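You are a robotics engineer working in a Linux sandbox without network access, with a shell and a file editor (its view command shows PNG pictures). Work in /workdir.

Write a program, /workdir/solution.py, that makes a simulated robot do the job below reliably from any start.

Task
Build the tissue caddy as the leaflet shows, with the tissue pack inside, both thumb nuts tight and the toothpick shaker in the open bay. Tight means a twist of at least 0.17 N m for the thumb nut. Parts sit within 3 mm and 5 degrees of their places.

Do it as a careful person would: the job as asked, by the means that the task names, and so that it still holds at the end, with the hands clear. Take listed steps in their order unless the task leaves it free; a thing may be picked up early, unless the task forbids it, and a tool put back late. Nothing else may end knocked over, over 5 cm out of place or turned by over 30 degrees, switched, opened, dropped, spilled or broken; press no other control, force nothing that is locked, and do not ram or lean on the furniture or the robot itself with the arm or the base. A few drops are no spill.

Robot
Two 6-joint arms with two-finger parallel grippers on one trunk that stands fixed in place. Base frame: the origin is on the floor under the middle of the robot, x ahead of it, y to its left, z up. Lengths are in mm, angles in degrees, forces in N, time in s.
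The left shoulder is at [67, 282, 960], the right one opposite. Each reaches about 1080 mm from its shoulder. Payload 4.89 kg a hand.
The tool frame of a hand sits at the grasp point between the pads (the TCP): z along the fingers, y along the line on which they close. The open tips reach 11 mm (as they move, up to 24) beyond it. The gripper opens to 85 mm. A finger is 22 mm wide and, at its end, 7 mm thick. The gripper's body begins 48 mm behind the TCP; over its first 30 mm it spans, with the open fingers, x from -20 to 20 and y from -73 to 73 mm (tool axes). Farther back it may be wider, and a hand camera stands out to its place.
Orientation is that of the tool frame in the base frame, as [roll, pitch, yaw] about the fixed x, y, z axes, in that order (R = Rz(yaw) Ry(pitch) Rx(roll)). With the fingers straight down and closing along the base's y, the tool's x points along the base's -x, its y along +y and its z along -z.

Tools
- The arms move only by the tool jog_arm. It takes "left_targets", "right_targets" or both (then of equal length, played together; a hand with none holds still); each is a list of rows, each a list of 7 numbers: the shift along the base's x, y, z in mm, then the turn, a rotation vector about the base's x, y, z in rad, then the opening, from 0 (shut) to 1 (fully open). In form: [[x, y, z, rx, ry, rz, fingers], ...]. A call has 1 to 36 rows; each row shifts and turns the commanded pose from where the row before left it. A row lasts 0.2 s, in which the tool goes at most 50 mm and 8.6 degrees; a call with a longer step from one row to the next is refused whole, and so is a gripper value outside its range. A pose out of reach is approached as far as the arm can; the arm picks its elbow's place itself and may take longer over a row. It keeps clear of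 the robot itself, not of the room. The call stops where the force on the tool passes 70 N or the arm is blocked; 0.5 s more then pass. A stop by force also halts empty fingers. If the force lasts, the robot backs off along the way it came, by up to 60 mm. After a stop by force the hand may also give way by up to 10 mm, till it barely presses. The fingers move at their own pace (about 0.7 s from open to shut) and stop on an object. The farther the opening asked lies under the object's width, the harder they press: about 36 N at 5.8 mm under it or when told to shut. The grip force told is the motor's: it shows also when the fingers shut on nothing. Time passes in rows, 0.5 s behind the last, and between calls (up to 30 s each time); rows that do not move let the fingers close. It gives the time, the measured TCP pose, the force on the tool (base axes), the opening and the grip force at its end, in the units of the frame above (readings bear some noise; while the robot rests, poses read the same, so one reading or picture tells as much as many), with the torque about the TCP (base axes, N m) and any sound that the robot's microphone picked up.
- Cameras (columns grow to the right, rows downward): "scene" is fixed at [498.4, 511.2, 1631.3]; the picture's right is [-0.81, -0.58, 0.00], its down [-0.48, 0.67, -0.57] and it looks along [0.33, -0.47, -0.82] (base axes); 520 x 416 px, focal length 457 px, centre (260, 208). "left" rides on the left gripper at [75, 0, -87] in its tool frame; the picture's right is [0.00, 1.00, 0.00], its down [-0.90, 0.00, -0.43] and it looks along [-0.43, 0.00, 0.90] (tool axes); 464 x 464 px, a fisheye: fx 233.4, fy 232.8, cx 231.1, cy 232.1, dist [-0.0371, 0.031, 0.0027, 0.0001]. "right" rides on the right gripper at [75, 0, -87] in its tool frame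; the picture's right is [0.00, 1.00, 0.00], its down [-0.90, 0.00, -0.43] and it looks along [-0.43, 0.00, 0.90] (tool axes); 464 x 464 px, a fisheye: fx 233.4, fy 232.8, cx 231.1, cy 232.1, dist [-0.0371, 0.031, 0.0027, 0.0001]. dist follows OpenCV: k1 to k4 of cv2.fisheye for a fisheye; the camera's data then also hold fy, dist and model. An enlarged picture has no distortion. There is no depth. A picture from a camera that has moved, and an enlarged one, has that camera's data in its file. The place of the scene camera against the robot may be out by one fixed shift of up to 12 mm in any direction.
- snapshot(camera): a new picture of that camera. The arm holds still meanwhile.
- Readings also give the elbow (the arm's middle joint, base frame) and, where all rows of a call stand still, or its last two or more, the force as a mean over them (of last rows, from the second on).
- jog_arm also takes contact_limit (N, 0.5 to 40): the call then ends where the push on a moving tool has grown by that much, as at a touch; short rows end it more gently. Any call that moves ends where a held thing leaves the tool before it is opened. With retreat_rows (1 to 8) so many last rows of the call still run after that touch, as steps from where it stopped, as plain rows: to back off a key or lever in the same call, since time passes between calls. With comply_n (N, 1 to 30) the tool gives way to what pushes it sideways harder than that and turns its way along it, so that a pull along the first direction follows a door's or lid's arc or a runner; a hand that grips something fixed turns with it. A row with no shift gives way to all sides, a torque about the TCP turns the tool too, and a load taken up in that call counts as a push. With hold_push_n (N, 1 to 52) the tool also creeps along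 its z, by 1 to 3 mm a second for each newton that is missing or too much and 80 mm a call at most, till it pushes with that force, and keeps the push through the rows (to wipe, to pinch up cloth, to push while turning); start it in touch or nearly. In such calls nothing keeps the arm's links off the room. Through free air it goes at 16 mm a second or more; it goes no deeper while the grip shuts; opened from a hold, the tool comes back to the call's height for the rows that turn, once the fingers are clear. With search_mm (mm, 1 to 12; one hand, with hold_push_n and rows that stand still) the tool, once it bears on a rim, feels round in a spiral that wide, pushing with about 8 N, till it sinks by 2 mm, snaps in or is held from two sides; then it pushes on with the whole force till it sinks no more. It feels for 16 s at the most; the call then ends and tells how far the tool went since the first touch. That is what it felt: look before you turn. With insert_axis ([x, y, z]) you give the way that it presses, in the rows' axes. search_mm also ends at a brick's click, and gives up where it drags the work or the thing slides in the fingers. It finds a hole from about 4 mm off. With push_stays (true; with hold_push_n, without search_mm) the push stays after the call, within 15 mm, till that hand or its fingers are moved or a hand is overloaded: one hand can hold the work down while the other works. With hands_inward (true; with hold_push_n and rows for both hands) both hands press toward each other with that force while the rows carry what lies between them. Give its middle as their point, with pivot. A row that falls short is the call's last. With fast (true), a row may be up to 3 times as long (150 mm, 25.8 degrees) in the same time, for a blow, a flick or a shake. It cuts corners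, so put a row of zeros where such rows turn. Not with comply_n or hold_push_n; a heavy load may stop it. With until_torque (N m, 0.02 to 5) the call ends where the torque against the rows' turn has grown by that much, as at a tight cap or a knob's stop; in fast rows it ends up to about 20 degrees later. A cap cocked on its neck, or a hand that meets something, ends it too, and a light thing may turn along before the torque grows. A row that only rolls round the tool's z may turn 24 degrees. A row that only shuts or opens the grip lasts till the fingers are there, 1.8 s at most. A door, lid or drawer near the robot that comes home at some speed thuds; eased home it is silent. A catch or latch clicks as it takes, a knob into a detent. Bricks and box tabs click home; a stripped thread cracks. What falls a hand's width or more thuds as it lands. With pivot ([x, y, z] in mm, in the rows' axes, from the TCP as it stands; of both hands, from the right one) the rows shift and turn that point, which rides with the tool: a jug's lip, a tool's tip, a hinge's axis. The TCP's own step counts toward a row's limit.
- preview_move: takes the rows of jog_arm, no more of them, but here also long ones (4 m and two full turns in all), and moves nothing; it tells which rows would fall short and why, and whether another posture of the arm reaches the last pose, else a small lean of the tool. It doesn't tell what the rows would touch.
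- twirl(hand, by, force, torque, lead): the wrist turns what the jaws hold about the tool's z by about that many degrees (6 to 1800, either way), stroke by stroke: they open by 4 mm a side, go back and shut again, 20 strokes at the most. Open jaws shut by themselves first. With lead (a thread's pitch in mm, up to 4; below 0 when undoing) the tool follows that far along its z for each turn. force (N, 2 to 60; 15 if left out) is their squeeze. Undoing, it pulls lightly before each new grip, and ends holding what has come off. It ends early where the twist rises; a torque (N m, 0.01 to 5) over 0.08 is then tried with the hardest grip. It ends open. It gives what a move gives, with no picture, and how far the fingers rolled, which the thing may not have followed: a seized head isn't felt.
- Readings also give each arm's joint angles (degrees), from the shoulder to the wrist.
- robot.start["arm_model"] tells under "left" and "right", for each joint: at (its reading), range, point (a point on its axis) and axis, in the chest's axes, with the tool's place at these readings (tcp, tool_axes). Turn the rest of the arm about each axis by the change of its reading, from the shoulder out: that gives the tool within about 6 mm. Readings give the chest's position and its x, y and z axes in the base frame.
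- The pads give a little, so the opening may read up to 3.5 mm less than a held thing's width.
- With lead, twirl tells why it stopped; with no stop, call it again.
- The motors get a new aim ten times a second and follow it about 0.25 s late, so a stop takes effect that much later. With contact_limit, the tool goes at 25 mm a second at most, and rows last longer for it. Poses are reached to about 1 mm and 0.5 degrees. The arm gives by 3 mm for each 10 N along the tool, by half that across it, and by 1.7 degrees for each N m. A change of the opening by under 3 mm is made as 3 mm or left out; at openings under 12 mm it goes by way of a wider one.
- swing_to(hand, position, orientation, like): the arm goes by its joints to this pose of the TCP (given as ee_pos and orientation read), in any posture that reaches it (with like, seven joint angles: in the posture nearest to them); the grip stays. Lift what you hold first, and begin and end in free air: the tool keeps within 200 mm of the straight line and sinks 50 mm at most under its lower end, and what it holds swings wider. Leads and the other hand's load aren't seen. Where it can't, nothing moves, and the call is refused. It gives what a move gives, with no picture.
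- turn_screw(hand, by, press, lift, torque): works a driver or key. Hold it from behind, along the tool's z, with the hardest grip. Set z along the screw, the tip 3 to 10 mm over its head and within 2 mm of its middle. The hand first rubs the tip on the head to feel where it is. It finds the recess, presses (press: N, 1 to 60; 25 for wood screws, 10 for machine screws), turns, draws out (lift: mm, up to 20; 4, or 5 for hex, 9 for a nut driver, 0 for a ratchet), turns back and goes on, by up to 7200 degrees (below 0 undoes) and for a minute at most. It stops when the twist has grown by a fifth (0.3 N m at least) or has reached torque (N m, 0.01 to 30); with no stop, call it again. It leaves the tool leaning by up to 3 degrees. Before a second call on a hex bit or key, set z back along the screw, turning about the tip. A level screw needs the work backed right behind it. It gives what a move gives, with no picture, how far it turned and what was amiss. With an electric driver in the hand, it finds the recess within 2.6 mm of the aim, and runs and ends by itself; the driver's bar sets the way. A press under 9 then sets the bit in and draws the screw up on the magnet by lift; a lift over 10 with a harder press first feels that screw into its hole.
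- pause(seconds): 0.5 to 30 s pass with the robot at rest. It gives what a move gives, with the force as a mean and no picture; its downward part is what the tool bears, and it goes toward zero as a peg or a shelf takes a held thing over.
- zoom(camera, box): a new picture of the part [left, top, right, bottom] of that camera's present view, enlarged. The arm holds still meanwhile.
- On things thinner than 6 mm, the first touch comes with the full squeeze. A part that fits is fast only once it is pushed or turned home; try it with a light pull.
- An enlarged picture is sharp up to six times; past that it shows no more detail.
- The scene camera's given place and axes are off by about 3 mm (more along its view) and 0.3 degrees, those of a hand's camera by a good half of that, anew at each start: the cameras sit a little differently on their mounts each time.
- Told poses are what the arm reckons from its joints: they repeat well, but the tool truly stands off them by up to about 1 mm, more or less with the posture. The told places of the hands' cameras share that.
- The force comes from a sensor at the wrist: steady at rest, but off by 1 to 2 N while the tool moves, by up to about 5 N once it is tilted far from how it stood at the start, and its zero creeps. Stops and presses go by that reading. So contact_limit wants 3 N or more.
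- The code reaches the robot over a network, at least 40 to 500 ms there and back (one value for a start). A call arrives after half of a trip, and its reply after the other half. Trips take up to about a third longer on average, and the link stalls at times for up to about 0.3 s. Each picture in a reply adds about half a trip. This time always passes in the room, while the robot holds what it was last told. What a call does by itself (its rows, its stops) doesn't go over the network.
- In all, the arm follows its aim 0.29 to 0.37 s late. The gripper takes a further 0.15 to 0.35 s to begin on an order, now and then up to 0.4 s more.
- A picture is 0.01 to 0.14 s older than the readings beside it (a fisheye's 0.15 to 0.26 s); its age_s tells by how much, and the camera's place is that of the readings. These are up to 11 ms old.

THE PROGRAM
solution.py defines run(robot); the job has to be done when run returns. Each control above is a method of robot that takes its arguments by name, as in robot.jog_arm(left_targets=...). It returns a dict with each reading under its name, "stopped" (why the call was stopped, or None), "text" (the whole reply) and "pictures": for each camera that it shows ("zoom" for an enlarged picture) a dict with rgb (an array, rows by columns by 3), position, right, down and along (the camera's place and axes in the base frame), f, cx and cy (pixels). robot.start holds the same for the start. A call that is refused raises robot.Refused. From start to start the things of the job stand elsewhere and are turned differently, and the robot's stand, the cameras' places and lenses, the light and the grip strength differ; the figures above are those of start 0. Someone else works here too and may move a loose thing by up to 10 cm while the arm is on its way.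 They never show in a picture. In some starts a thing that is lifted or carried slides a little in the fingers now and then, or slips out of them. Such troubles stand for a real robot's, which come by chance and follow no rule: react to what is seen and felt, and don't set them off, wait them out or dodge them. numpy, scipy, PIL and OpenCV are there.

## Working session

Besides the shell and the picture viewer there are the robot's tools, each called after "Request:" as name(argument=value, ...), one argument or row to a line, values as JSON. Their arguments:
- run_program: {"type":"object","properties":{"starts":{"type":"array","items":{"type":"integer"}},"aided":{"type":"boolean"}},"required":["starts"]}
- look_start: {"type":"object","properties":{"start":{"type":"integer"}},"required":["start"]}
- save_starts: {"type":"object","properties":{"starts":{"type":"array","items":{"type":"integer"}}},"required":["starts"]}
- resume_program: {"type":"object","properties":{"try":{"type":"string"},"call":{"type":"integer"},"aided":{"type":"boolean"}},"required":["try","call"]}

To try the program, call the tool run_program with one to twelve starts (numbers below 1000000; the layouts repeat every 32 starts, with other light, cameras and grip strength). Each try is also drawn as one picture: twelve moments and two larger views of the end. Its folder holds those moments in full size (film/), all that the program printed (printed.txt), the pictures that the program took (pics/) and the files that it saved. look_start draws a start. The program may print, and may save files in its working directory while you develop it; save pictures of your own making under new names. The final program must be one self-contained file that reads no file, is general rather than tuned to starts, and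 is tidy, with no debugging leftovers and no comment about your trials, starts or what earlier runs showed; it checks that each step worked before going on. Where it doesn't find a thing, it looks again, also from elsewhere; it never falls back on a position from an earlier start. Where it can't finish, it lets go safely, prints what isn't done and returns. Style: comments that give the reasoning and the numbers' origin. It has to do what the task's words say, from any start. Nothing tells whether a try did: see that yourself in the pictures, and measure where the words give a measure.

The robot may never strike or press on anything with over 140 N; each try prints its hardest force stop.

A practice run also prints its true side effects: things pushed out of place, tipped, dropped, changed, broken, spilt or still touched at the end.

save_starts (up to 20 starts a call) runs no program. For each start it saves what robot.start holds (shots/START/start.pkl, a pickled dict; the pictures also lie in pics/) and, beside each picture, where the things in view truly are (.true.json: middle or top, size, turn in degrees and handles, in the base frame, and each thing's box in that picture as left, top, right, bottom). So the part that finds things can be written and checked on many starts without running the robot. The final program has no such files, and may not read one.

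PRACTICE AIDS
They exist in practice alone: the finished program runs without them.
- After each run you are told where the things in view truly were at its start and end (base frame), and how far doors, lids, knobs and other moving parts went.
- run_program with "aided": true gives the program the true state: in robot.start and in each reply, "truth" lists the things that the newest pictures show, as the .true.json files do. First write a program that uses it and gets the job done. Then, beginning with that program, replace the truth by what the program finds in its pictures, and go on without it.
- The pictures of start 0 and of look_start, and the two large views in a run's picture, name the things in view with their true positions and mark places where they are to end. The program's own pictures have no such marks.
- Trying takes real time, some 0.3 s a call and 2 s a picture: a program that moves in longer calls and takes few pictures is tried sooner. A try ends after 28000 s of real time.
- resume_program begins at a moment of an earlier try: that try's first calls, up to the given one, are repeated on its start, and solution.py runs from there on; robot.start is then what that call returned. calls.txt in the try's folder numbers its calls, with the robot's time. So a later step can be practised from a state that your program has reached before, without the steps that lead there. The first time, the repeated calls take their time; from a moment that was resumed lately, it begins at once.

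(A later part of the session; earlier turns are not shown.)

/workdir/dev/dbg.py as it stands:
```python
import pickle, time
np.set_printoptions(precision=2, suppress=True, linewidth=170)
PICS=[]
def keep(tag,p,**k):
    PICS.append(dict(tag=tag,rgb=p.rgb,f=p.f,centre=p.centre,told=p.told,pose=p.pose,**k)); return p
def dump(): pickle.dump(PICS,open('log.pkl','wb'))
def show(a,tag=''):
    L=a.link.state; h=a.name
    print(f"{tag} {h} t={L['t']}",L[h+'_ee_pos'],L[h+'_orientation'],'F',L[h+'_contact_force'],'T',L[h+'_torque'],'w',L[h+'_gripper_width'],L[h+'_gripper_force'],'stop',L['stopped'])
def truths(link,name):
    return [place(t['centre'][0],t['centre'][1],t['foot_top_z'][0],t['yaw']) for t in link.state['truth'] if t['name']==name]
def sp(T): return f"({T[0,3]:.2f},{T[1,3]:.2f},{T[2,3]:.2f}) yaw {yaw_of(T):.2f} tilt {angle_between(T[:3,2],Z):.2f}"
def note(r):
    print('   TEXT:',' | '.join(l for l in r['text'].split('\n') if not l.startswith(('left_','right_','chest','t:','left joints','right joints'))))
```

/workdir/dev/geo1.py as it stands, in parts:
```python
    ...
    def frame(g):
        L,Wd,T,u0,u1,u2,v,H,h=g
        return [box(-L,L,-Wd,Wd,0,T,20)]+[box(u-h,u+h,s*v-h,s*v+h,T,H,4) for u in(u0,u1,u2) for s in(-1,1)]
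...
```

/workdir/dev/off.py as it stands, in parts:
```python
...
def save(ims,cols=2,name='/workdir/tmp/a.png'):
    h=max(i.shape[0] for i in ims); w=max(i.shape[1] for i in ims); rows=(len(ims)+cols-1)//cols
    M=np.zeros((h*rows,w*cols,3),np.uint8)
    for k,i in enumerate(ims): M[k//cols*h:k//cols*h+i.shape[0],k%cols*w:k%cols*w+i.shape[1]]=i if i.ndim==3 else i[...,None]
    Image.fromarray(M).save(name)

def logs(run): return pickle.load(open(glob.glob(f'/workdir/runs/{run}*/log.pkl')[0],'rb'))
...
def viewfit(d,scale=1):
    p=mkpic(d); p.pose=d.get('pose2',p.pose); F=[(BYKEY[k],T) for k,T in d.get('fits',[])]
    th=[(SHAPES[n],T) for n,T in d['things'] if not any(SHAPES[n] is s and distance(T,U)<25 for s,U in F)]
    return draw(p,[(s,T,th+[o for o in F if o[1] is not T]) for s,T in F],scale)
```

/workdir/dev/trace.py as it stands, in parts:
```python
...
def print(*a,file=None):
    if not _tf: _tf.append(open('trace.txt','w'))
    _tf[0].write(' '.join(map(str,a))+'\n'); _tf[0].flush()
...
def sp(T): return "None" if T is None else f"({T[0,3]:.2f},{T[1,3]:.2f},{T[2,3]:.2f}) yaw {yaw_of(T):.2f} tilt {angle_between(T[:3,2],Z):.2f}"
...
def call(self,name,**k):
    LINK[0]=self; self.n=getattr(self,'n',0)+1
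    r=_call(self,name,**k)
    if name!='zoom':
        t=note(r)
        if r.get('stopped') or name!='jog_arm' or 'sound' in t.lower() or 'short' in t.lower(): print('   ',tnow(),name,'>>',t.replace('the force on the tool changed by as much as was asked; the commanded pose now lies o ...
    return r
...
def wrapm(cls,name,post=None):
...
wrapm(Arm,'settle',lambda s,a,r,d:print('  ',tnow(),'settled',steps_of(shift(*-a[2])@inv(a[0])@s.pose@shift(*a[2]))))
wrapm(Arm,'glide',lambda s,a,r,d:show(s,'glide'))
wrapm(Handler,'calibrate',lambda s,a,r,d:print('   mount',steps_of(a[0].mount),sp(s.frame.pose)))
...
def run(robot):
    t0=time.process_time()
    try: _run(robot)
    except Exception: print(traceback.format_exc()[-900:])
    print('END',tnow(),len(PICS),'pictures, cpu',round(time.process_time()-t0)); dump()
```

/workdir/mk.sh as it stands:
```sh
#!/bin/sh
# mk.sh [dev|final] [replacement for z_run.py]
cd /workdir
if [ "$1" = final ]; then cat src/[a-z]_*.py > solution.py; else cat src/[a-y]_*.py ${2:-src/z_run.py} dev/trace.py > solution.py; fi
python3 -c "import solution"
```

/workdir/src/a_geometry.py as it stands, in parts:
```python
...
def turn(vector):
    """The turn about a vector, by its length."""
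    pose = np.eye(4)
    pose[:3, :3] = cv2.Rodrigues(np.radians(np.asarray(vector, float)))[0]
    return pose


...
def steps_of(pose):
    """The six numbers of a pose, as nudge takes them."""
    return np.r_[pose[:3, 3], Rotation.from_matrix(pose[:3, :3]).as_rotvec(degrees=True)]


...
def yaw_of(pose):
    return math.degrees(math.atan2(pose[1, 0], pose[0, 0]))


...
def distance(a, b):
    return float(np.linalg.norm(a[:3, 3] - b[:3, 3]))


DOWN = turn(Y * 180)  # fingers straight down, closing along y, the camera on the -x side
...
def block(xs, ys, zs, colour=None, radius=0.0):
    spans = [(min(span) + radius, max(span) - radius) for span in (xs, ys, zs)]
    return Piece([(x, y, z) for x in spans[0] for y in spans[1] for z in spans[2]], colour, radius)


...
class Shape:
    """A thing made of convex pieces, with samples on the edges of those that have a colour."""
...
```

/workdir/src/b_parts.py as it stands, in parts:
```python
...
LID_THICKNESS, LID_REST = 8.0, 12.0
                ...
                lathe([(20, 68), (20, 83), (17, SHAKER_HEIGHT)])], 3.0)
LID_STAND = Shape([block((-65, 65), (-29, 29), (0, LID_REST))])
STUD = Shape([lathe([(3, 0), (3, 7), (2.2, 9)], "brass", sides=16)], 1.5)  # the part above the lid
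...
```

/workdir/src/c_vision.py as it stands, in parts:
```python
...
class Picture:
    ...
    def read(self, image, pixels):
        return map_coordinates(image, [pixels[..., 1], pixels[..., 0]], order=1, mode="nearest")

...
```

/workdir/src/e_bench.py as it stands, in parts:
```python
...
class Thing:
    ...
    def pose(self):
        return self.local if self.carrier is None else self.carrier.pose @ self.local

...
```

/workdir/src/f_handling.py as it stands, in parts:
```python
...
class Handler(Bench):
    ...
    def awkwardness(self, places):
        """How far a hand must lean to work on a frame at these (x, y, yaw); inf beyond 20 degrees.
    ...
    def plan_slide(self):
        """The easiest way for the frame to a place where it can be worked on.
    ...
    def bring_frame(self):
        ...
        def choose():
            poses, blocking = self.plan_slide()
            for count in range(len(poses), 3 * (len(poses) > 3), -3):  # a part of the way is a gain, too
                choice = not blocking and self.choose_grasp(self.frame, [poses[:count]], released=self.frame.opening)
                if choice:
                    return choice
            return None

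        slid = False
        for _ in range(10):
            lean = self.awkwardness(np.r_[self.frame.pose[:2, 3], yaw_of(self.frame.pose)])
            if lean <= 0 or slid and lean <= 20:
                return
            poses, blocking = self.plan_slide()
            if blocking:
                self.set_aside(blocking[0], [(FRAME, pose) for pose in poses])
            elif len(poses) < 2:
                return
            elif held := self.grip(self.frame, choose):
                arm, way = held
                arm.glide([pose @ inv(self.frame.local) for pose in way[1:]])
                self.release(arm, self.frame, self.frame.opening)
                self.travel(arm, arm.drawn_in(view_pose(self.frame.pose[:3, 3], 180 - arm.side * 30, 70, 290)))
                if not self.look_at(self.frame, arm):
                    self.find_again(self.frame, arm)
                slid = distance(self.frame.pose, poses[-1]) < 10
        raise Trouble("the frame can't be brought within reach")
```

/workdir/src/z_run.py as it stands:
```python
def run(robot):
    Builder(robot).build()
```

```bash
cd /workdir; grep -v locate runs/016_start13/trace.txt | cut -c1-220 | head -120
```

```text
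[0 0s] survey 
[6 9s] read_rack 
      fit black251 p[2, 3] 0.45 n126 d [ 1.09 -1.96 -2.22 -0.01  0.03 -0.19] 
[11 21s] bring_frame 
[11 21s] grip frame 
   grasp frame  right [888.14 -79.37 815.84] (-11.585041272426906, array([ 0.05, -0.01,  0.  ])) goal (743.32,-39.03,740.00) yaw -151.59 tilt 0.00
      fit walnut274 p[4] 0.96 n162 d [ 0.22 -2.34  1.98  0.06 -0.04  0.2 ] 
  [17 34s] opening 0.0 right [888.1, -81.8, 817.7] [180.0, -0.3, 168.6] F [-0.3, -0.2, 1.5] T [0.12, -0.03, -0.06] w 16.0 29.8
  [18 38s] glide right [854.7, -24.3, 815.6] [179.9, -0.1, -151.9] F [0.0, 1.1, -0.9] T [-0.02, 0.05, -0.26] w 16.3 29.7
  [19 40s] opening 36.0 right [854.8, -24.3, 815.6] [179.9, -0.1, -151.4] F [0.4, 0.4, -1.1] T [-0.05, 0.05, 0.01] w 36.0 0.0
      fit walnut274 p[5] 0.97 n181 d [ 1.47  2.45  0.97 -0.    0.02 -0.82] 
[22 44s] grip frame 
   grasp frame  right [ 669.98 -118.81  817.05] (27.28906427544614, array([-0.  ,  0.02,  0.  ])) goal (744.93,-45.13,740.00) yaw -152.71 tilt 0.00
      fit walnut274 p[6] 0.95 n155 d [ 0.23  0.7   0.47  0.   -0.02 -0.11] 
  [27 53s] opening 0.0 right [670.7, -118.1, 816.7] [180.0, 0.1, -152.9] F [0.6, -2.2, 0.6] T [0.11, -0.05, -0.02] w 16.0 29.8
  [28 54s] glide right [669.9, -128.1, 816.6] [179.9, 0.1, -152.5] F [-0.5, 1.1, 0.3] T [0.09, 0.11, 0.18] w 16.0 29.7
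  [29 56s] opening 36.0 right [670.0, -128.1, 816.6] [179.9, 0.1, -152.5] F [0.6, -0.2, -0.3] T [0.03, 0.09, 0.01] w 35.5 0.0
      fit walnut274 p[7] 0.97 n188 d [-0.87 -0.35  1.01  0.02 -0.01  0.35] 
[32 59s] calibrate right
      fit walnut274 p[8, 9, 10, 11] 0.92 n942 d [-0.84  0.41  0.02 -0.06  0.06 -0.38] [ 2.1  -0.98  1.25  0.06 -0.38  0.23]
[40 74s] calibrate left
      fit walnut274 p[12, 13, 14, 15] 0.92 n946 d [ 0.91 -0.55 -0.07 -0.04 -0.01  0.25] [ 0.08  1.93 -4.92 -0.02  0.08 -0.01]
[49 94s] fit_panel cross panel 
[49 94s] grip cross panel 
   grasp cross panel   14.0 left [820.22 222.15 811.48] (30.475371035973758, array([-0.01,  0.03,  0.  ])) goal (835.79,4.70,755.91) yaw -62.20 tilt 0.04
      fit pine92 p[16] 0.92 n99 d [-0.01  0.    0.46  0.07  0.04  0.  ] 
  [54 103s] opening 0.0 left [819.4, 221.8, 811.0] [180.0, 0.0, -149.8] F [0.9, -0.4, -0.1] T [-0.02, 0.11, 0.01] w 4.8 26.5
      fit walnut274 p[17, 18] 0.72 n263 d [ 0.21 -0.48 -1.38 -0.03  0.04 -0.17] [-1.76 -0.81 -2.03  0.    0.07 -0.06]
      fit pine92 p[17, 18] 0.90 n150 d [-0.75  0.36 -1.4   0.    0.23  0.16] 
   [65 123s] settled [-0.26 -0.02  0.07  0.16 -0.23  0.11]
    [66 128s] jog_arm >> stopped in row 23 (left hand): TOUCH
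  [66 128s] lower left 89.0 -> 85.9 left [835.7, 5.4, 818.9] [-179.7, 0.5, 117.4] F [-0.6, 0.1, 0.6] T [-0.07, -0.12, 0.01] w 4.8 27.2
  [67 130s] opening 14.0 left [835.7, 5.4, 818.9] [-179.7, 0.5, 117.4] F [-0.2, 0.4, -0.2] T [-0.07, -0.03, -0.01] w 13.9 0.1
[68 131s] fit_panel cross panel 
[68 131s] grip cross panel 
   grasp cross panel   14.0 left [868.91 139.41 811.46] (30.475371035973758, array([-0.01,  0.03,  0.  ])) goal (703.27,-65.62,754.66) yaw -62.37 tilt 0.06
      fit pine92 p[19] 0.94 n102 d [ 0.03 -0.11  0.65  0.04  0.01  0.  ] 
  [74 145s] opening 0.0 left [869.0, 139.2, 812.2] [-180.0, -0.4, -149.5] F [-0.1, 0.2, 0.5] T [-0.02, -0.03, 0.0] w 4.8 27.4
      fit walnut274 p[20, 21] 0.70 n246 d [-0.43 -0.26 -0.76  0.06 -0.02  0.16] [-1.3  -0.14 -5.37  0.12 -0.14 -0.07]
      fit pine92 p[20, 21] 0.78 n131 d [-2.38 -0.43 -0.51  0.05  0.11  0.08] 
   [82 160s] settled [ 0.31  0.18  0.19  0.05 -0.1  -0.01]
    [83 166s] jog_arm >> stopped in row 23 (left hand): TOUCH
  [83 166s] lower left 89.0 -> 86.9 left [702.5, -64.3, 820.4] [-180.0, -0.3, 117.9] F [0.1, -0.4, 0.4] T [0.03, -0.01, -0.02] w 4.8 27.1
  [84 167s] opening 14.0 left [702.5, -64.3, 820.4] [-180.0, -0.3, 117.9] F [0.2, 0.0, -0.3] T [0.0, 0.03, -0.01] w 13.9 0.1
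[85 169s] fit_panel cross panel 
[85 169s] grip cross panel 
   grasp cross panel   14.0 left [787.76 277.31 811.49] (30.475371035973758, array([-0.01,  0.03,  0.  ])) goal (649.79,-93.99,755.16) yaw -62.21 tilt 0.06
      fit pine92 p[22] 0.97 n105 d [-0.23 -0.92  0.52  0.01 -0.    0.39] 
  [91 182s] opening 0.0 left [787.4, 276.3, 812.1] [179.8, 0.0, -149.1] F [0.0, 0.1, -0.3] T [0.02, 0.0, 0.03] w 4.8 27.4
      fit walnut274 p[23, 24] 0.67 n215 d [ 0.38  0.18 -1.02  0.05  0.02  0.02] [-0.3  -0.81 -3.5   0.12 -0.16 -0.01]
      fit pine92 p[23, 24] 0.78 n129 d [-1.78 -0.03 -0.11 -0.18 -0.11  0.  ] 
   [105 207s] settled [-0.12 -0.07  0.54 -0.09 -0.04 -0.26]
    [106 213s] jog_arm >> stopped in row 23 (left hand): TOUCH
  [106 213s] lower left 89.0 -> 86.9 left [649.3, -92.3, 820.2] [179.9, -0.1, 118.1] F [0.2, -0.6, 0.6] T [0.08, -0.02, -0.01] w 4.8 27.4
  [107 215s] opening 14.0 left [649.3, -92.3, 820.2] [179.9, -0.1, 118.1] F [-0.2, -0.3, -0.2] T [0.05, -0.01, -0.01] w 13.9 0.2
[108 216s] fit_pack 
[108 216s] grip tissue pack 
   grasp tissue pack   66.0 right [ 774.58 -207.53  780.95] (88.91368712665943, array([ 0.  , -0.03,  0.  ])) goal (769.61,-30.86,754.98) yaw 27.81 tilt 0.06
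      fit blue131 p[25] 0.72 n72 d [-0.54  0.45 -0.88 -0.02 -0.02 -0.91] 
  [114 229s] opening 50.0 right [774.9, -207.3, 780.5] [179.9, 0.2, -91.8] F [-0.3, -0.2, 2.2] T [0.01, 0.01, 0.03] w 55.9 23.2
      fit walnut274 p[26, 27] 0.71 n184 d [-1.17  2.17 -1.46  0.03 -0.02  0.08] [ 0.88 -1.87 -1.27 -0.05  0.04 -0.1 ]
      fit blue131 p[26, 27] 0.90 n144 d [ 1.1   0.19  0.93 -1.08  0.15 -0.01] 
   [120 241s] settled [-0.23 -0.8  -0.31 -0.15 -0.3   0.08]
    [121 246s] jog_arm >> stopped in row 23 (right hand): TOUCH
  [121 246s] lower right 89.0 -> 86.8 right [769.3, -29.3, 797.4] [-179.2, 0.5, -152.0] F [0.2, -0.5, 1.2] T [0.06, 0.06, 0.02] w 55.9 23.6
  [122 248s] opening 66.0 right [769.3, -29.3, 797.5] [-179.2, 0.6, -152.0] F [-0.4, -0.2, 0.5] T [0.02, -0.06, 0.02] w 66.0 0.2
[123 249s] fit_panel long panel 
[123 249s] grip long panel 
   grasp long panel   14.0 left [832.83 192.44 813.02] (30.474537043300103, array([ 5.06, -8.59,  0.  ])) goal (749.70,6.71,764.57) yaw 27.89 tilt 0.04
      fit pine152 p[28] 0.93 n152 d [ 0.35 -0.42  0.34 -0.   -0.01 -0.08] 
  [129 263s] opening 0.0 left [833.3, 192.2, 814.1] [-179.9, 10.2, -149.6] F [-0.5, 0.7, 0.1] T [-0.02, 0.01, 0.01] w 4.8 28.0
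      fit walnut274 p[29, 30] 0.85 n297 d [ 0.74 -1.64 -0.53 -0.01  0.01 -0.29] [-0.67 -2.09 -0.67  0.06  0.09 -0.13]
      fit pine152 p[29, 30] 0.92 n240 d [ 0.05 -0.37 -0.03 -0.16  0.28  0.1 ] 
   [138 280s] settled [-0.02 -0.11  0.4   0.14 -0.21  0.1 ]
  [139 284s] lower left 77.0 -> 75.8 left [746.9, 3.7, 834.2] [-179.6, 10.7, -152.4] F [-0.1, 0.1, 0.0] T [-0.04, -0.01, 0.01] w 4.8 27.1
  [140 286s] opening 14.0 left [746.9, 3.7, 834.2] [-179.6, 10.7, -152.4] F [0.0, 0.4, 0.5] T [-0.06, 0.03, 0.01] w 13.9 0.1
[141 287s] fit_panel long panel 
[141 287s] grip long panel 
   grasp long panel   14.0 left [771.54 304.89 811.5 ] (30.475371035973758, array([-0.01,  0.03,  0.  ])) goal (787.76,-65.86,765.46) yaw 27.59 tilt 0.02
      fit pine152 p[31] 0.93 n153 d [-0.08 -0.61  0.34 -0.03 -0.03  0.02] 
  [147 301s] opening 0.0 left [771.3, 304.3, 811.4] [-179.9, -0.1, -149.5] F [-0.4, 0.4, 0.4] T [-0.01, -0.06, 0.01] w 4.8 27.4
      fit walnut274 p[32, 33] 0.74 n201 d [ 0.05  0.31  0.16 -0.02  0.03  0.08] [ 0.06 -2.27 -0.27  0.04  0.06 -0.12]
      fit pine152 p[32, 33] 0.87 n222 d [ 0.36 -0.27  0.18 -0.11  0.13  0.02] 
   [156 318s] settled [0.13 0.17 0.09 0.11 0.01 0.09]
  [157 323s] lower left 77.0 -> 77.8 left [788.2, -65.0, 830.7] [-179.7, 0.0, -152.4] F [-0.2, -0.4, -0.7] T [0.06, -0.02, 0.02] w 4.8 27.1
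  [158 324s] opening 14.0 left [788.2, -65.0, 830.7] [-179.7, 0.0, -152.4] F [-0.2, 0.0, -0.6] T [0.01, -0.03, 0.02] w 13.9 0.1
[159 325s] fit_panel short panel 
[159 325s] grip short panel 
   grasp short panel   14.0 left [803.99 249.73 811.49] (30.475371035973758, array([-0.01,  0.03,  0.  ])) goal (657.70,-43.39,756.20) yaw 27.67 tilt 0.04
      fit pine78 p[34] 0.83 n76 d [ 0.47 -0.4   0.72  0.08  0.06  0.06] 
  [165 339s] opening 0.0 left [804.8, 249.2, 811.9] [179.9, -0.4, -149.4] F [-0.9, 1.0, 0.2] T [-0.06, -0.04, 0.03] w 4.8 27.4
      fit walnut274 p[35, 36] 0.67 n193 d [ 1.52  0.25  0.23  0.04  0.02 -0.15] [-1.48 -1.58  0.02  0.04  0.01 -0.09]
      fit pine78 p[35, 36] 0.96 n142 d [-0.61 -0.68 -0.28 -0.12 -0.22  0.05] 
   [172 353s] settled [ 0.07 -0.08 -0.13 -0.18  0.03 -0.17]
    [173 359s] jog_arm >> stopped in row 23 (left hand): TOUCH
  [173 359s] lower left 89.0 -> 88.2 left [658.3, -43.2, 820.3] [179.9, -0.6, -152.2] F [0.2, 0.5, 0.3] T [-0.08, 0.02, 0.0] w 4.8 27.7
  [174 361s] opening 14.0 left [658.3, -43.2, 820.3] [179.9, -0.6, -152.2] F [0.3, 0.6, -0.3] T [-0.09, 0.08, 0.0] w 13.9 0.1
[175 362s] fit_panel short panel 
[175 362s] grip short panel 
   grasp short panel   14.0 left [852.68 166.99 811.47] (30.475371035973758, array([-0.01,  0.03,  0.  ])) goal (696.18,-113.89,756.19) yaw 27.52 tilt 0.05
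      fit pine78 p[37] 0.70 n64 d [ 0.26 -0.51  0.62  0.09  0.07  0.09] 
  [181 376s] opening 0.0 left [853.4, 166.1, 812.2] [179.9, 0.0, -149.3] F [0.4, 0.2, 0.8] T [0.01, 0.11, -0.01] w 4.8 27.4
      fit walnut274 p[38, 39] 0.65 n157 d [ 0.14  0.52 -0.44  0.    0.04  0.1 ] [-0.63 -2.09 -0.69  0.04  0.02 -0.09]
      fit pine78 p[38, 39] 0.71 n105 d [-0.43 -0.95 -0.26 -0.19 -0.12 -0.01] 
   [193 397s] settled [-0.16 -0.14  0.54 -0.2  -0.01  0.14]
    [194 403s] jog_arm >> stopped in row 23 (left hand): TOUCH
  [194 403s] lower left 89.0 -> 87.2 left [695.8, -113.9, 820.4] [-179.8, 0.2, -152.4] F [0.9, 0.3, 0.3] T [-0.06, 0.18, -0.01] w 4.8 27.4
  [195 404s] opening 14.0 left [695.8, -113.9, 820.4] [-179.8, 0.3, -152.4] F [0.6, 0.4, 0.0] T [-0.05, 0.12, 0.0] w 13.9 0.1
[196 406s] fit_lid 
[196 406s] grip lid 
[196 406s] set_aside lid
[196 406s] grip lid 
Traceback (most recent call last):
  File "solution.py", line 1389, in run
    try: _run(robot)
         ~~~~^^^^^^^
  File "solution.py", line 1323, in run
    Builder(robot).build()
    ~~~~~~~~~~~~~~~~~~~~^^
  File "solution.py", line 1314, in build
```

```bash
cd /workdir; python3 - <<'E'
s=open('src/b_parts.py').read()
s=s.replace("LID_STAND = Shape([block((-65, 65), (-29, 29), (0, LID_REST))])","LID_STAND = Shape([block((side * 42, side * 65), (-29, 29), (0, LID_REST)) for side in (-1, 1)])")
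open('src/b_parts.py','w').write(s)
s=open('src/f_handling.py').read()
s=s.replace('''        slid = False
        for _ in range(10):
            lean = self.awkwardness(np.r_[self.frame.pose[:2, 3], yaw_of(self.frame.pose)])
            if lean <= 0 or slid and lean <= 20:
                return
            poses, blocking = self.plan_slide()
''','''        def lean(pose):
            return self.awkwardness(np.r_[pose[:2, 3], yaw_of(pose)])

        enough = 0
        for _ in range(10):
            if lean(self.frame.pose) <= enough:
                return
            poses, blocking = self.plan_slide()
            enough = lean(poses[-1]) + 3
''').replace("                slid = distance(self.frame.pose, poses[-1]) < 10\n","")
open('src/f_handling.py','w').write(s)
s=open('dev/trace.py').read()
s=s.replace("wrapm(Arm,'glide'","wrapm(Builder,'measure',lambda s,a,r,d:print('   in hand',steps_of(a[1].local@DOWN if a[1].local[0,0]<0 else a[1].local@turn(X*180)),'frame',sp(s.frame.pose)))\nwrapm(Arm,'glide'",1)
s=s.replace("format_exc()[-900:]","format_exc()[-500:]")
open('dev/trace.py','w').write(s)
E
./mk.sh
```

```text
(no output)
```

Request:
run_program(
  starts=[13],
)

```text
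start 13: the program ran to its end; ended at 909 s after 292 calls; force stops 0; side effects: none; picture: runs/017_start13/film.png
truly, at the start (base frame, mm): caddy frame middle [794.0, -21.0, 787.0], turned 169.0 degrees; cross panel middle [869.0, 139.0, 779.0], turned 31.0 degrees; cross panel middle [820.0, 222.0, 779.0], turned 31.0 degrees; cross panel middle [787.0, 277.0, 779.0], turned 31.0 degrees; long panel middle [771.0, 304.0, 779.0], turned 31.0 degrees; long panel middle [836.0, 194.0, 779.0], turned 31.0 degrees; short panel middle [853.0, 167.0, 779.0], turned 31.0 degrees; short panel middle [804.0, 249.0, 779.0], turned 31.0 degrees; tissue pack middle [775.0, -208.0, 765.0], turned 88.0 degrees; slotted lid middle [948.0, -342.0, 756.0], turned -74.0 degrees; toothpick shaker middle [984.0, 41.0, 783.0], turned -151.0 degrees; thumb nut middle [924.0, -154.0, 747.0], turned 160.0 degrees; thumb nut middle [669.0, -287.0, 747.0], turned 169.0 degrees; panel stand middle [820.0, 222.0, 753.0], turned -59.0 degrees
truly, at the end (base frame, mm): caddy frame middle [742.0, -43.0, 787.0], turned -153.0 degrees; cross panel middle [701.0, -63.0, 787.0], turned -63.0 degrees; cross panel middle [835.0, 6.0, 787.0], turned -63.0 degrees; cross panel middle [648.0, -90.0, 787.0], turned -63.0 degrees; long panel middle [750.0, 7.0, 787.0], turned 27.0 degrees; long panel middle [787.0, -64.0, 787.0], turned 27.0 degrees; short panel middle [657.0, -41.0, 787.0], turned 27.0 degrees; short panel middle [694.0, -112.0, 787.0], turned 27.0 degrees; tissue pack middle [769.0, -29.0, 781.0], turned 27.0 degrees; slotted lid middle [768.0, -29.0, 822.0], turned 27.0 degrees; toothpick shaker middle [675.0, -77.0, 799.0], turned -116.0 degrees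; thumb nut middle [720.0, -99.0, 833.0], turned 136.0 degrees; thumb nut middle [817.0, 41.0, 833.0], turned 176.0 degrees; panel stand middle [820.0, 222.0, 753.0], turned -59.0 degrees
```

```bash
cd /workdir; f=runs/017_start13/trace.txt; grep 'in hand' $f | head -8; sed -n '/fit_lid/,$p' $f | cut -c1-420
```

```text
   in hand [-0.47 -0.52 64.14  0.03 -0.2   0.33] frame (742.73,-44.60,738.62) yaw -152.07 tilt 0.04
   in hand [-1.68 -0.11 64.28  0.07 -0.06 -0.03] frame (742.81,-44.52,738.97) yaw -151.88 tilt 0.09
   in hand [ 1.04  0.25 64.41  0.03 -0.18  0.04] frame (742.86,-44.31,738.67) yaw -152.05 tilt 0.11
   in hand [-1.6  -0.04 64.37  0.02 -0.02  0.07] frame (742.53,-44.55,739.14) yaw -152.01 tilt 0.07
   in hand [-1.44 -0.3  65.38 -0.07 -0.38 -0.01] frame (742.87,-44.19,739.15) yaw -151.90 tilt 0.07
   in hand [ 2.05  1.63 41.67 -1.02  0.21  0.07] frame (741.96,-42.16,738.65) yaw -151.83 tilt 0.04
   in hand [-0.3  -0.17 65.22 -0.2  -0.42  0.13] frame (742.82,-43.66,739.75) yaw -152.09 tilt 0.01
   in hand [ 0.85 -0.01 65.54 -0.13  0.13  0.04] frame (742.66,-43.49,740.08) yaw -152.00 tilt 0.02
[221 441s] fit_lid 
[221 441s] grip lid 
   grasp lid   46.0 right [ 916.85 -350.82  771.24] (-73.57740070525031, array([-0.01, -0.01,  0.  ])) goal (770.64,-28.64,817.59) yaw -152.28 tilt 0.03
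      fit walnut194 p[48] 0.93 n221 d [-0.34 -0.09 -0.08  0.03  0.02 -0.16] 
  [227 459s] opening 0.0 right [916.3, -350.7, 771.3] [-179.9, 0.1, 106.5] F [1.1, -0.1, 0.8] T [0.04, 0.16, 0.04] w 36.0 29.1
      fit walnut274 p[49, 50] 0.62 n91 d [-2.86 -0.85 -0.25  0.02 -0.02 -0.43] [-0.55 -0.06 -1.41  0.02 -0.03 -0.01]
      fit walnut194 p[49, 50] 0.83 n346 d [-0.59  0.78  0.27 -0.31  0.08 -0.19] 
   in hand [-0.75 33.   19.42 -0.4   0.21  0.05] frame (741.23,-43.41,739.75) yaw -152.71 tilt 0.03
   [233 472s] settled [-0.36  0.18 -0.12  0.31 -0.27  0.04]
    [234 474s] jog_arm >> stopped in row 7 (right hand): TOUCH
  [234 474s] lower right 27.0 -> 25.3 right [782.3, -58.9, 837.4] [-179.7, 0.3, -152.7] F [-1.0, -0.5, 0.4] T [0.11, -0.19, 0.06] w 36.0 29.1
  [235 476s] opening 46.0 right [782.3, -58.8, 837.4] [-179.2, 0.5, -152.7] F [0.2, 0.1, 0.8] T [-0.02, 0.02, 0.02] w 46.1 0.0
[236 477s] fit_nut thumb nut 
[236 477s] grip thumb nut 
   grasp thumb nut   33.0 right [ 667.74 -286.98  767.21] (-5.5204868665046645, array([-0., -0.,  0.])) goal (816.17,40.25,825.80) yaw 27.29 tilt 0.03
      fit brass36 p[51] 0.61 n17 d [-0.33  0.22  0.08  0.    0.   23.  ] 
  [242 491s] opening 0.0 right [667.8, -286.6, 767.4] [180.0, 0.1, 174.6] F [0.8, -0.4, 0.5] T [0.06, 0.1, 0.04] w 22.8 29.9
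      fit walnut274 p[52, 53] 0.73 n90 d [ 0.61  0.62 -0.01  0.   -0.03  0.57] [ 0.24 -0.87 -0.51  0.05 -0.   -0.01]
      fit brass36 p[52, 53] 0.57 n20 d [-1.43  1.17  0.37  0.01  2.09  0.  ] 
   in hand [-0.52  0.96 27.66  0.01  2.19  0.12] frame (741.84,-42.79,739.99) yaw -152.14 tilt 0.03
   [248 503s] settled [ 0.31 -0.13 -0.16 -0.    0.11 -0.02]
    [249 505s] jog_arm >> stopped in row 5 (right hand): TOUCH
  [249 505s] lower right 19.0 -> 13.6 right [814.8, 40.3, 859.2] [-179.9, 2.1, -151.9] F [-0.1, -0.5, 1.9] T [0.06, -0.09, 0.07] w 22.8 30.3
    [250 569s] twirl >> fingers rolled: 1060.0 | strokes: 7
  [250 569s] twirl right [815.9, 40.9, 854.9] [178.2, -1.4, 48.6] F [0.2, -0.2, 1.3] T [0.03, 0.02, 0.03] w 34.9 0.0
    [251 632s] twirl >> fingers rolled: 900.0 | strokes: 6
  [251 632s] twirl right [815.9, 41.9, 851.5] [177.8, -0.9, 49.0] F [0.0, 0.1, 0.4] T [-0.01, -0.01, 0.03] w 34.3 0.1
    [252 668s] twirl >> fingers rolled: 200.0 | strokes: 4 | stopped: the twist at the wrist rose to the torque asked for
  [252 668s] twirl right [817.0, 42.2, 850.6] [-179.1, 2.2, -171.0] F [-0.5, 0.2, 0.0] T [-0.02, -0.09, 0.03] w 33.7 0.0
  [253 669s] opening 33.0 right [817.0, 42.2, 850.7] [-179.1, 2.2, -171.0] F [-0.3, 0.1, 0.2] T [-0.02, -0.05, 0.03] w 33.7 0.1
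[254 670s] fit_nut thumb nut 
[254 670s] grip thumb nut 
   grasp thumb nut   33.0 right [ 923.3  -152.15  766.82] (8.806456225787162, array([-0.,  0.,  0.])) goal (720.71,-99.19,825.97) yaw -2.14 tilt 0.03
      fit brass36 p[54] 0.57 n16 d [-0.65 -0.97  0.2   0.    0.   31.56] 
  [260 683s] opening 0.0 right [923.1, -153.8, 768.2] [-179.9, -0.1, -171.2] F [0.1, 0.3, 0.6] T [-0.09, -0.01, 0.04] w 22.4 30.1
      fit walnut274 p[55, 56] 0.88 n184 d [-0.22  1.34  0.01 -0.    0.06 -0.15] [-0.76 -0.2  -0.81 -0.01 -0.03  0.01]
      fit brass36 p[55, 56] 0.68 n25 d [-0.6   0.08 -0.3  -0.06  3.3  -0.  ] 
   in hand [ 0.5   0.88 27.65  0.26  3.2  14.99] frame (741.62,-41.45,740.01) yaw -152.29 tilt 0.06
   [269 700s] settled [-0.06  0.04 -0.03 -0.26 -0.36 -0.19]
    [270 702s] jog_arm >> stopped in row 5 (right hand): TOUCH
  [270 702s] lower right 19.0 -> 12.6 right [719.9, -99.3, 860.1] [179.9, 3.5, -167.1] F [-1.0, -0.7, 1.2] T [0.08, -0.08, 0.04] w 22.8 29.3
    [271 766s] twirl >> fingers rolled: 1050.0 | strokes: 7
  [271 766s] twirl right [719.6, -98.7, 856.9] [177.4, -2.9, 44.1] F [-0.5, -0.2, 0.6] T [0.02, -0.07, 0.03] w 34.3 0.0
    [272 829s] twirl >> fingers rolled: 900.0 | strokes: 6
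  [272 829s] twirl right [719.2, -98.3, 854.5] [176.7, -2.7, 44.2] F [-0.6, 0.3, 0.6] T [-0.05, -0.1, 0.02] w 34.3 0.1
    [273 865s] twirl >> fingers rolled: 231.0 | strokes: 4 | stopped: the twist at the wrist rose to the torque asked for
  [273 865s] twirl right [719.7, -98.4, 854.1] [-178.3, 3.9, -157.0] F [-0.5, -0.1, -0.4] T [0.01, -0.1, 0.02] w 34.3 0.0
  [274 866s] opening 33.0 right [719.7, -98.4, 854.1] [-178.3, 3.9, -157.0] F [-0.6, -0.1, -0.3] T [0.01, -0.11, 0.02] w 34.3 0.1
[275 867s] fit_shaker 
[275 867s] grip shaker 
   grasp shaker   48.0 left [974.75  49.28 836.64] (-38.38155064526064, array([-18.62, -23.52,   0.  ])) goal (675.24,-76.32,756.09) yaw 27.71 tilt 0.06
      fit green103 p[57] 0.61 n39 d [-0.21 -0.65  0.68 -0.   -0.01 -0.52] 
  [281 880s] opening 36.0 left [974.1, 48.0, 837.3] [-179.7, 30.1, 141.7] F [0.4, 0.1, 1.3] T [0.01, 0.19, -0.03] w 40.0 17.2
      fit walnut274 p[58, 59] 0.83 n205 d [ 1.3  -2.31  0.45 -0.03  0.   -0.61] [-1.17 -2.35 -0.96  0.1  -0.03 -0.01]
      fit green103 p[58, 59] 0.80 n104 d [-0.28 -0.39  2.34 -0.2  -0.84  0.  ] 
   in hand [ 37.63   1.09  91.97  -8.11  28.46 -29.39] frame (742.92,-43.76,740.45) yaw -152.90 tilt 0.03
   [287 893s] settled [ 0.03  0.25 -0.53 -0.19  0.26 -0.1 ]
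  [288 899s] lower left 95.0 -> 94.9 left [664.5, -77.1, 853.7] [-179.6, 29.2, 177.3] F [0.4, -0.1, 2.0] T [-0.03, -0.02, 0.0] w 40.0 17.7
  [289 900s] opening 48.0 left [664.0, -77.3, 852.5] [-179.6, 29.2, 177.3] F [0.6, -0.1, 0.2] T [-0.01, 0.11, 0.0] w 48.8 0.1
END [292 909s] 60 pictures, cpu 21
```

View /workdir/runs/017_start13/film.png

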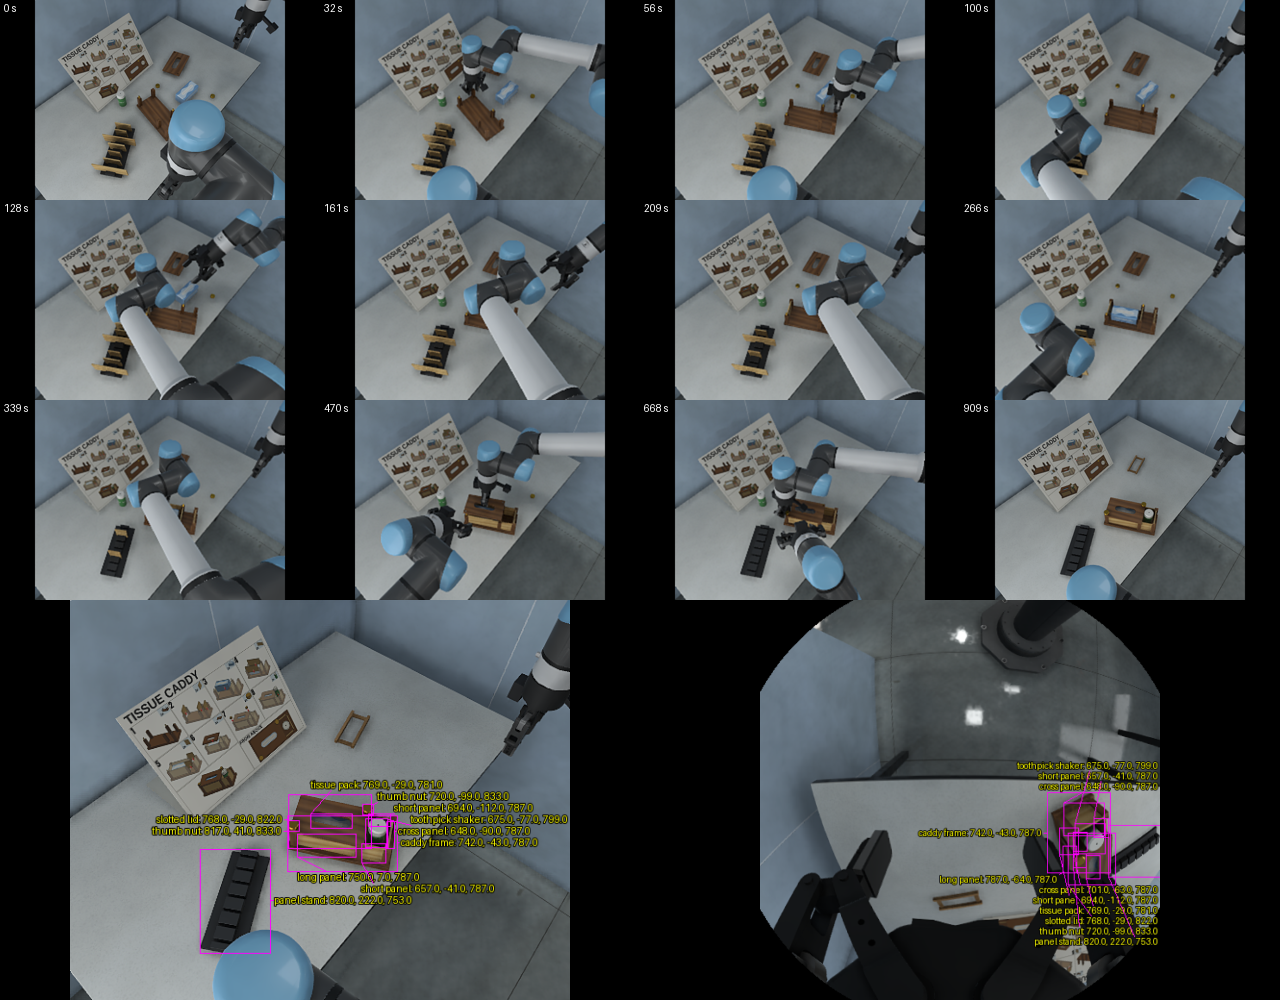

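```bash
cd /workdir
ls runs/017_start13 runs/017_start13/film; sed -n 248,254p runs/017_start13/calls.txt | cut -c1-200
cat > tmp/t.py <<'E'
exec(open('/workdir/dev/off.py').read())
L=logs('017_start13')
save([viewfit(L[i]) for i in (21,22,49,50,52,53,51,58,59)],3)
E
python3 tmp/t.py
```

```text
runs/017_start13:
calls.txt
film
film.png
log.pkl
pics
printed.txt
solution.py
trace.txt

runs/017_start13/film:
00_0s.png
01_32s.png
02_56s.png
03_100s.png
04_128s.png
05_161s.png
06_209s.png
07_266s.png
08_339s.png
09_470s.png
10_668s.png
11_909s.png
248 502.8 s jog_arm
249 504.6 s jog_arm
250 569.2 s twirl
251 632.4 s twirl
252 667.6 s twirl
253 668.8 s jog_arm
254 669.9 s jog_arm
```

View /workdir/tmp/a.png

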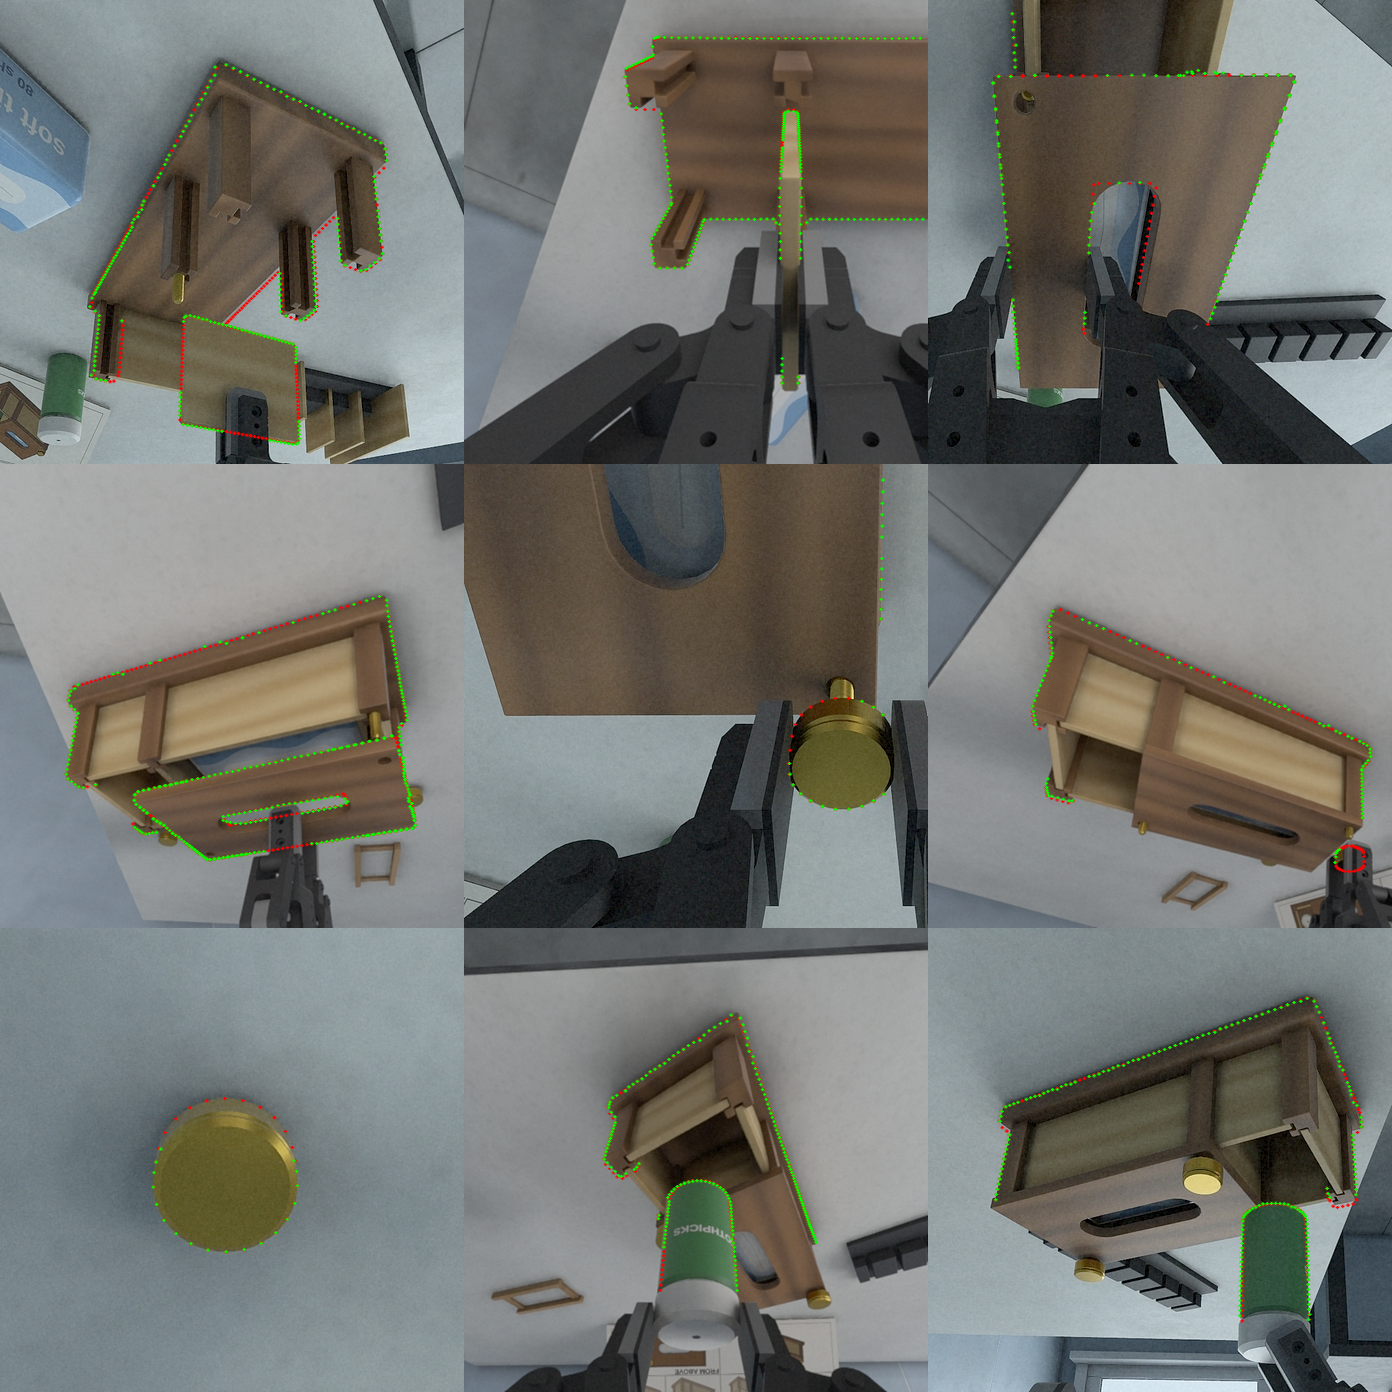

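```bash
cd /workdir; cat > solution.py <<'E'
import numpy as np
def run(robot):
    def jog(rz,g,**k):
        r=robot.jog_arm(right_targets=[[0,0,0,0,0,np.radians(rz),g],[0]*6+[g],[0]*6+[g]],**k)
        return f"{r['right_orientation'][2]:.0f}:{r['right_torque'][2]:.2f}"
    print(list(robot.start)[:3], 'arm_model' in robot.start)
    print('open',jog(0,0.4)); print('shut',jog(0,0),jog(0,0))
    print('undo',*[jog(3,0) for _ in range(14)])
    print('redo',*[jog(-3,0) for _ in range(22)])
    print('undo',*[jog(3,0) for _ in range(10)])
E
```

```text
(no output)
```

Request:
resume_program(
  try="017_start13",
  call=252,
)

```text
start 13: the program ran to its end; ended at 735 s after 49 calls; force stops 0; side effects: tc nut1 is still touched; picture: runs/018_start13/film.png
truly, at the start (base frame, mm): caddy frame middle [794.0, -21.0, 787.0], turned 169.0 degrees; cross panel middle [869.0, 139.0, 779.0], turned 31.0 degrees; cross panel middle [820.0, 222.0, 779.0], turned 31.0 degrees; cross panel middle [787.0, 277.0, 779.0], turned 31.0 degrees; long panel middle [771.0, 304.0, 779.0], turned 31.0 degrees; long panel middle [836.0, 194.0, 779.0], turned 31.0 degrees; short panel middle [853.0, 167.0, 779.0], turned 31.0 degrees; short panel middle [804.0, 249.0, 779.0], turned 31.0 degrees; tissue pack middle [775.0, -208.0, 765.0], turned 88.0 degrees; slotted lid middle [948.0, -342.0, 756.0], turned -74.0 degrees; toothpick shaker middle [984.0, 41.0, 783.0], turned -151.0 degrees; thumb nut middle [924.0, -154.0, 747.0], turned 160.0 degrees; thumb nut middle [669.0, -287.0, 747.0], turned 169.0 degrees; panel stand middle [820.0, 222.0, 753.0], turned -59.0 degrees
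truly, at the end (base frame, mm): caddy frame middle [743.0, -42.0, 787.0], turned -152.0 degrees; cross panel middle [702.0, -62.0, 787.0], turned -62.0 degrees; cross panel middle [835.0, 8.0, 787.0], turned -62.0 degrees; cross panel middle [650.0, -90.0, 787.0], turned -62.0 degrees; long panel middle [750.0, 7.0, 787.0], turned 28.0 degrees; long panel middle [788.0, -63.0, 787.0], turned 28.0 degrees; short panel middle [658.0, -41.0, 787.0], turned 28.0 degrees; short panel middle [695.0, -112.0, 787.0], turned 28.0 degrees; tissue pack middle [769.0, -28.0, 781.0], turned 27.0 degrees; slotted lid middle [769.0, -28.0, 822.0], turned 27.0 degrees; toothpick shaker middle [984.0, 41.0, 783.0], turned -151.0 degrees; thumb nut middle [924.0, -154.0, 747.0], turned 160.0 degrees; thumb nut middle [817.0, 42.0, 833.0], turned -154.0 degrees; panel stand middle [820.0, 222.0, 753.0], turned -59.0 degrees; leaflet middle [1142.0, -50.0, 873.0], turned -88.0 degrees; lid rest middle [948.0, -343.0, 746.0], turned -74.0 degrees
['stopped', 'text', 't'] True
open -171:0.03
shut -171:0.06 -171:0.05
undo -168:-0.08 -166:-0.07 -163:-0.07 -160:-0.15 -157:-0.11 -153:-0.12 -150:-0.02 -147:-0.03 -144:-0.01 -141:-0.02 -138:0.00 -135:-0.01 -132:-0.01 -129:-0.01
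redo -132:0.06 -135:0.07 -138:0.07 -141:0.07 -144:0.09 -147:0.11 -150:0.12 -153:0.18 -156:0.19 -159:0.20 -162:0.17 -165:0.16 -168:0.21 -170:0.17 -174:0.22 -177:0.16 -180:0.18 177:0.17 174:0.15 171:0.10 168:0.15 165:0.12
undo 168:-0.11 171:-0.09 174:-0.05 177:-0.04 180:-0.05 -177:-0.02 -174:-0.01 -171:-0.01 -168:0.00 -165:0.00
```

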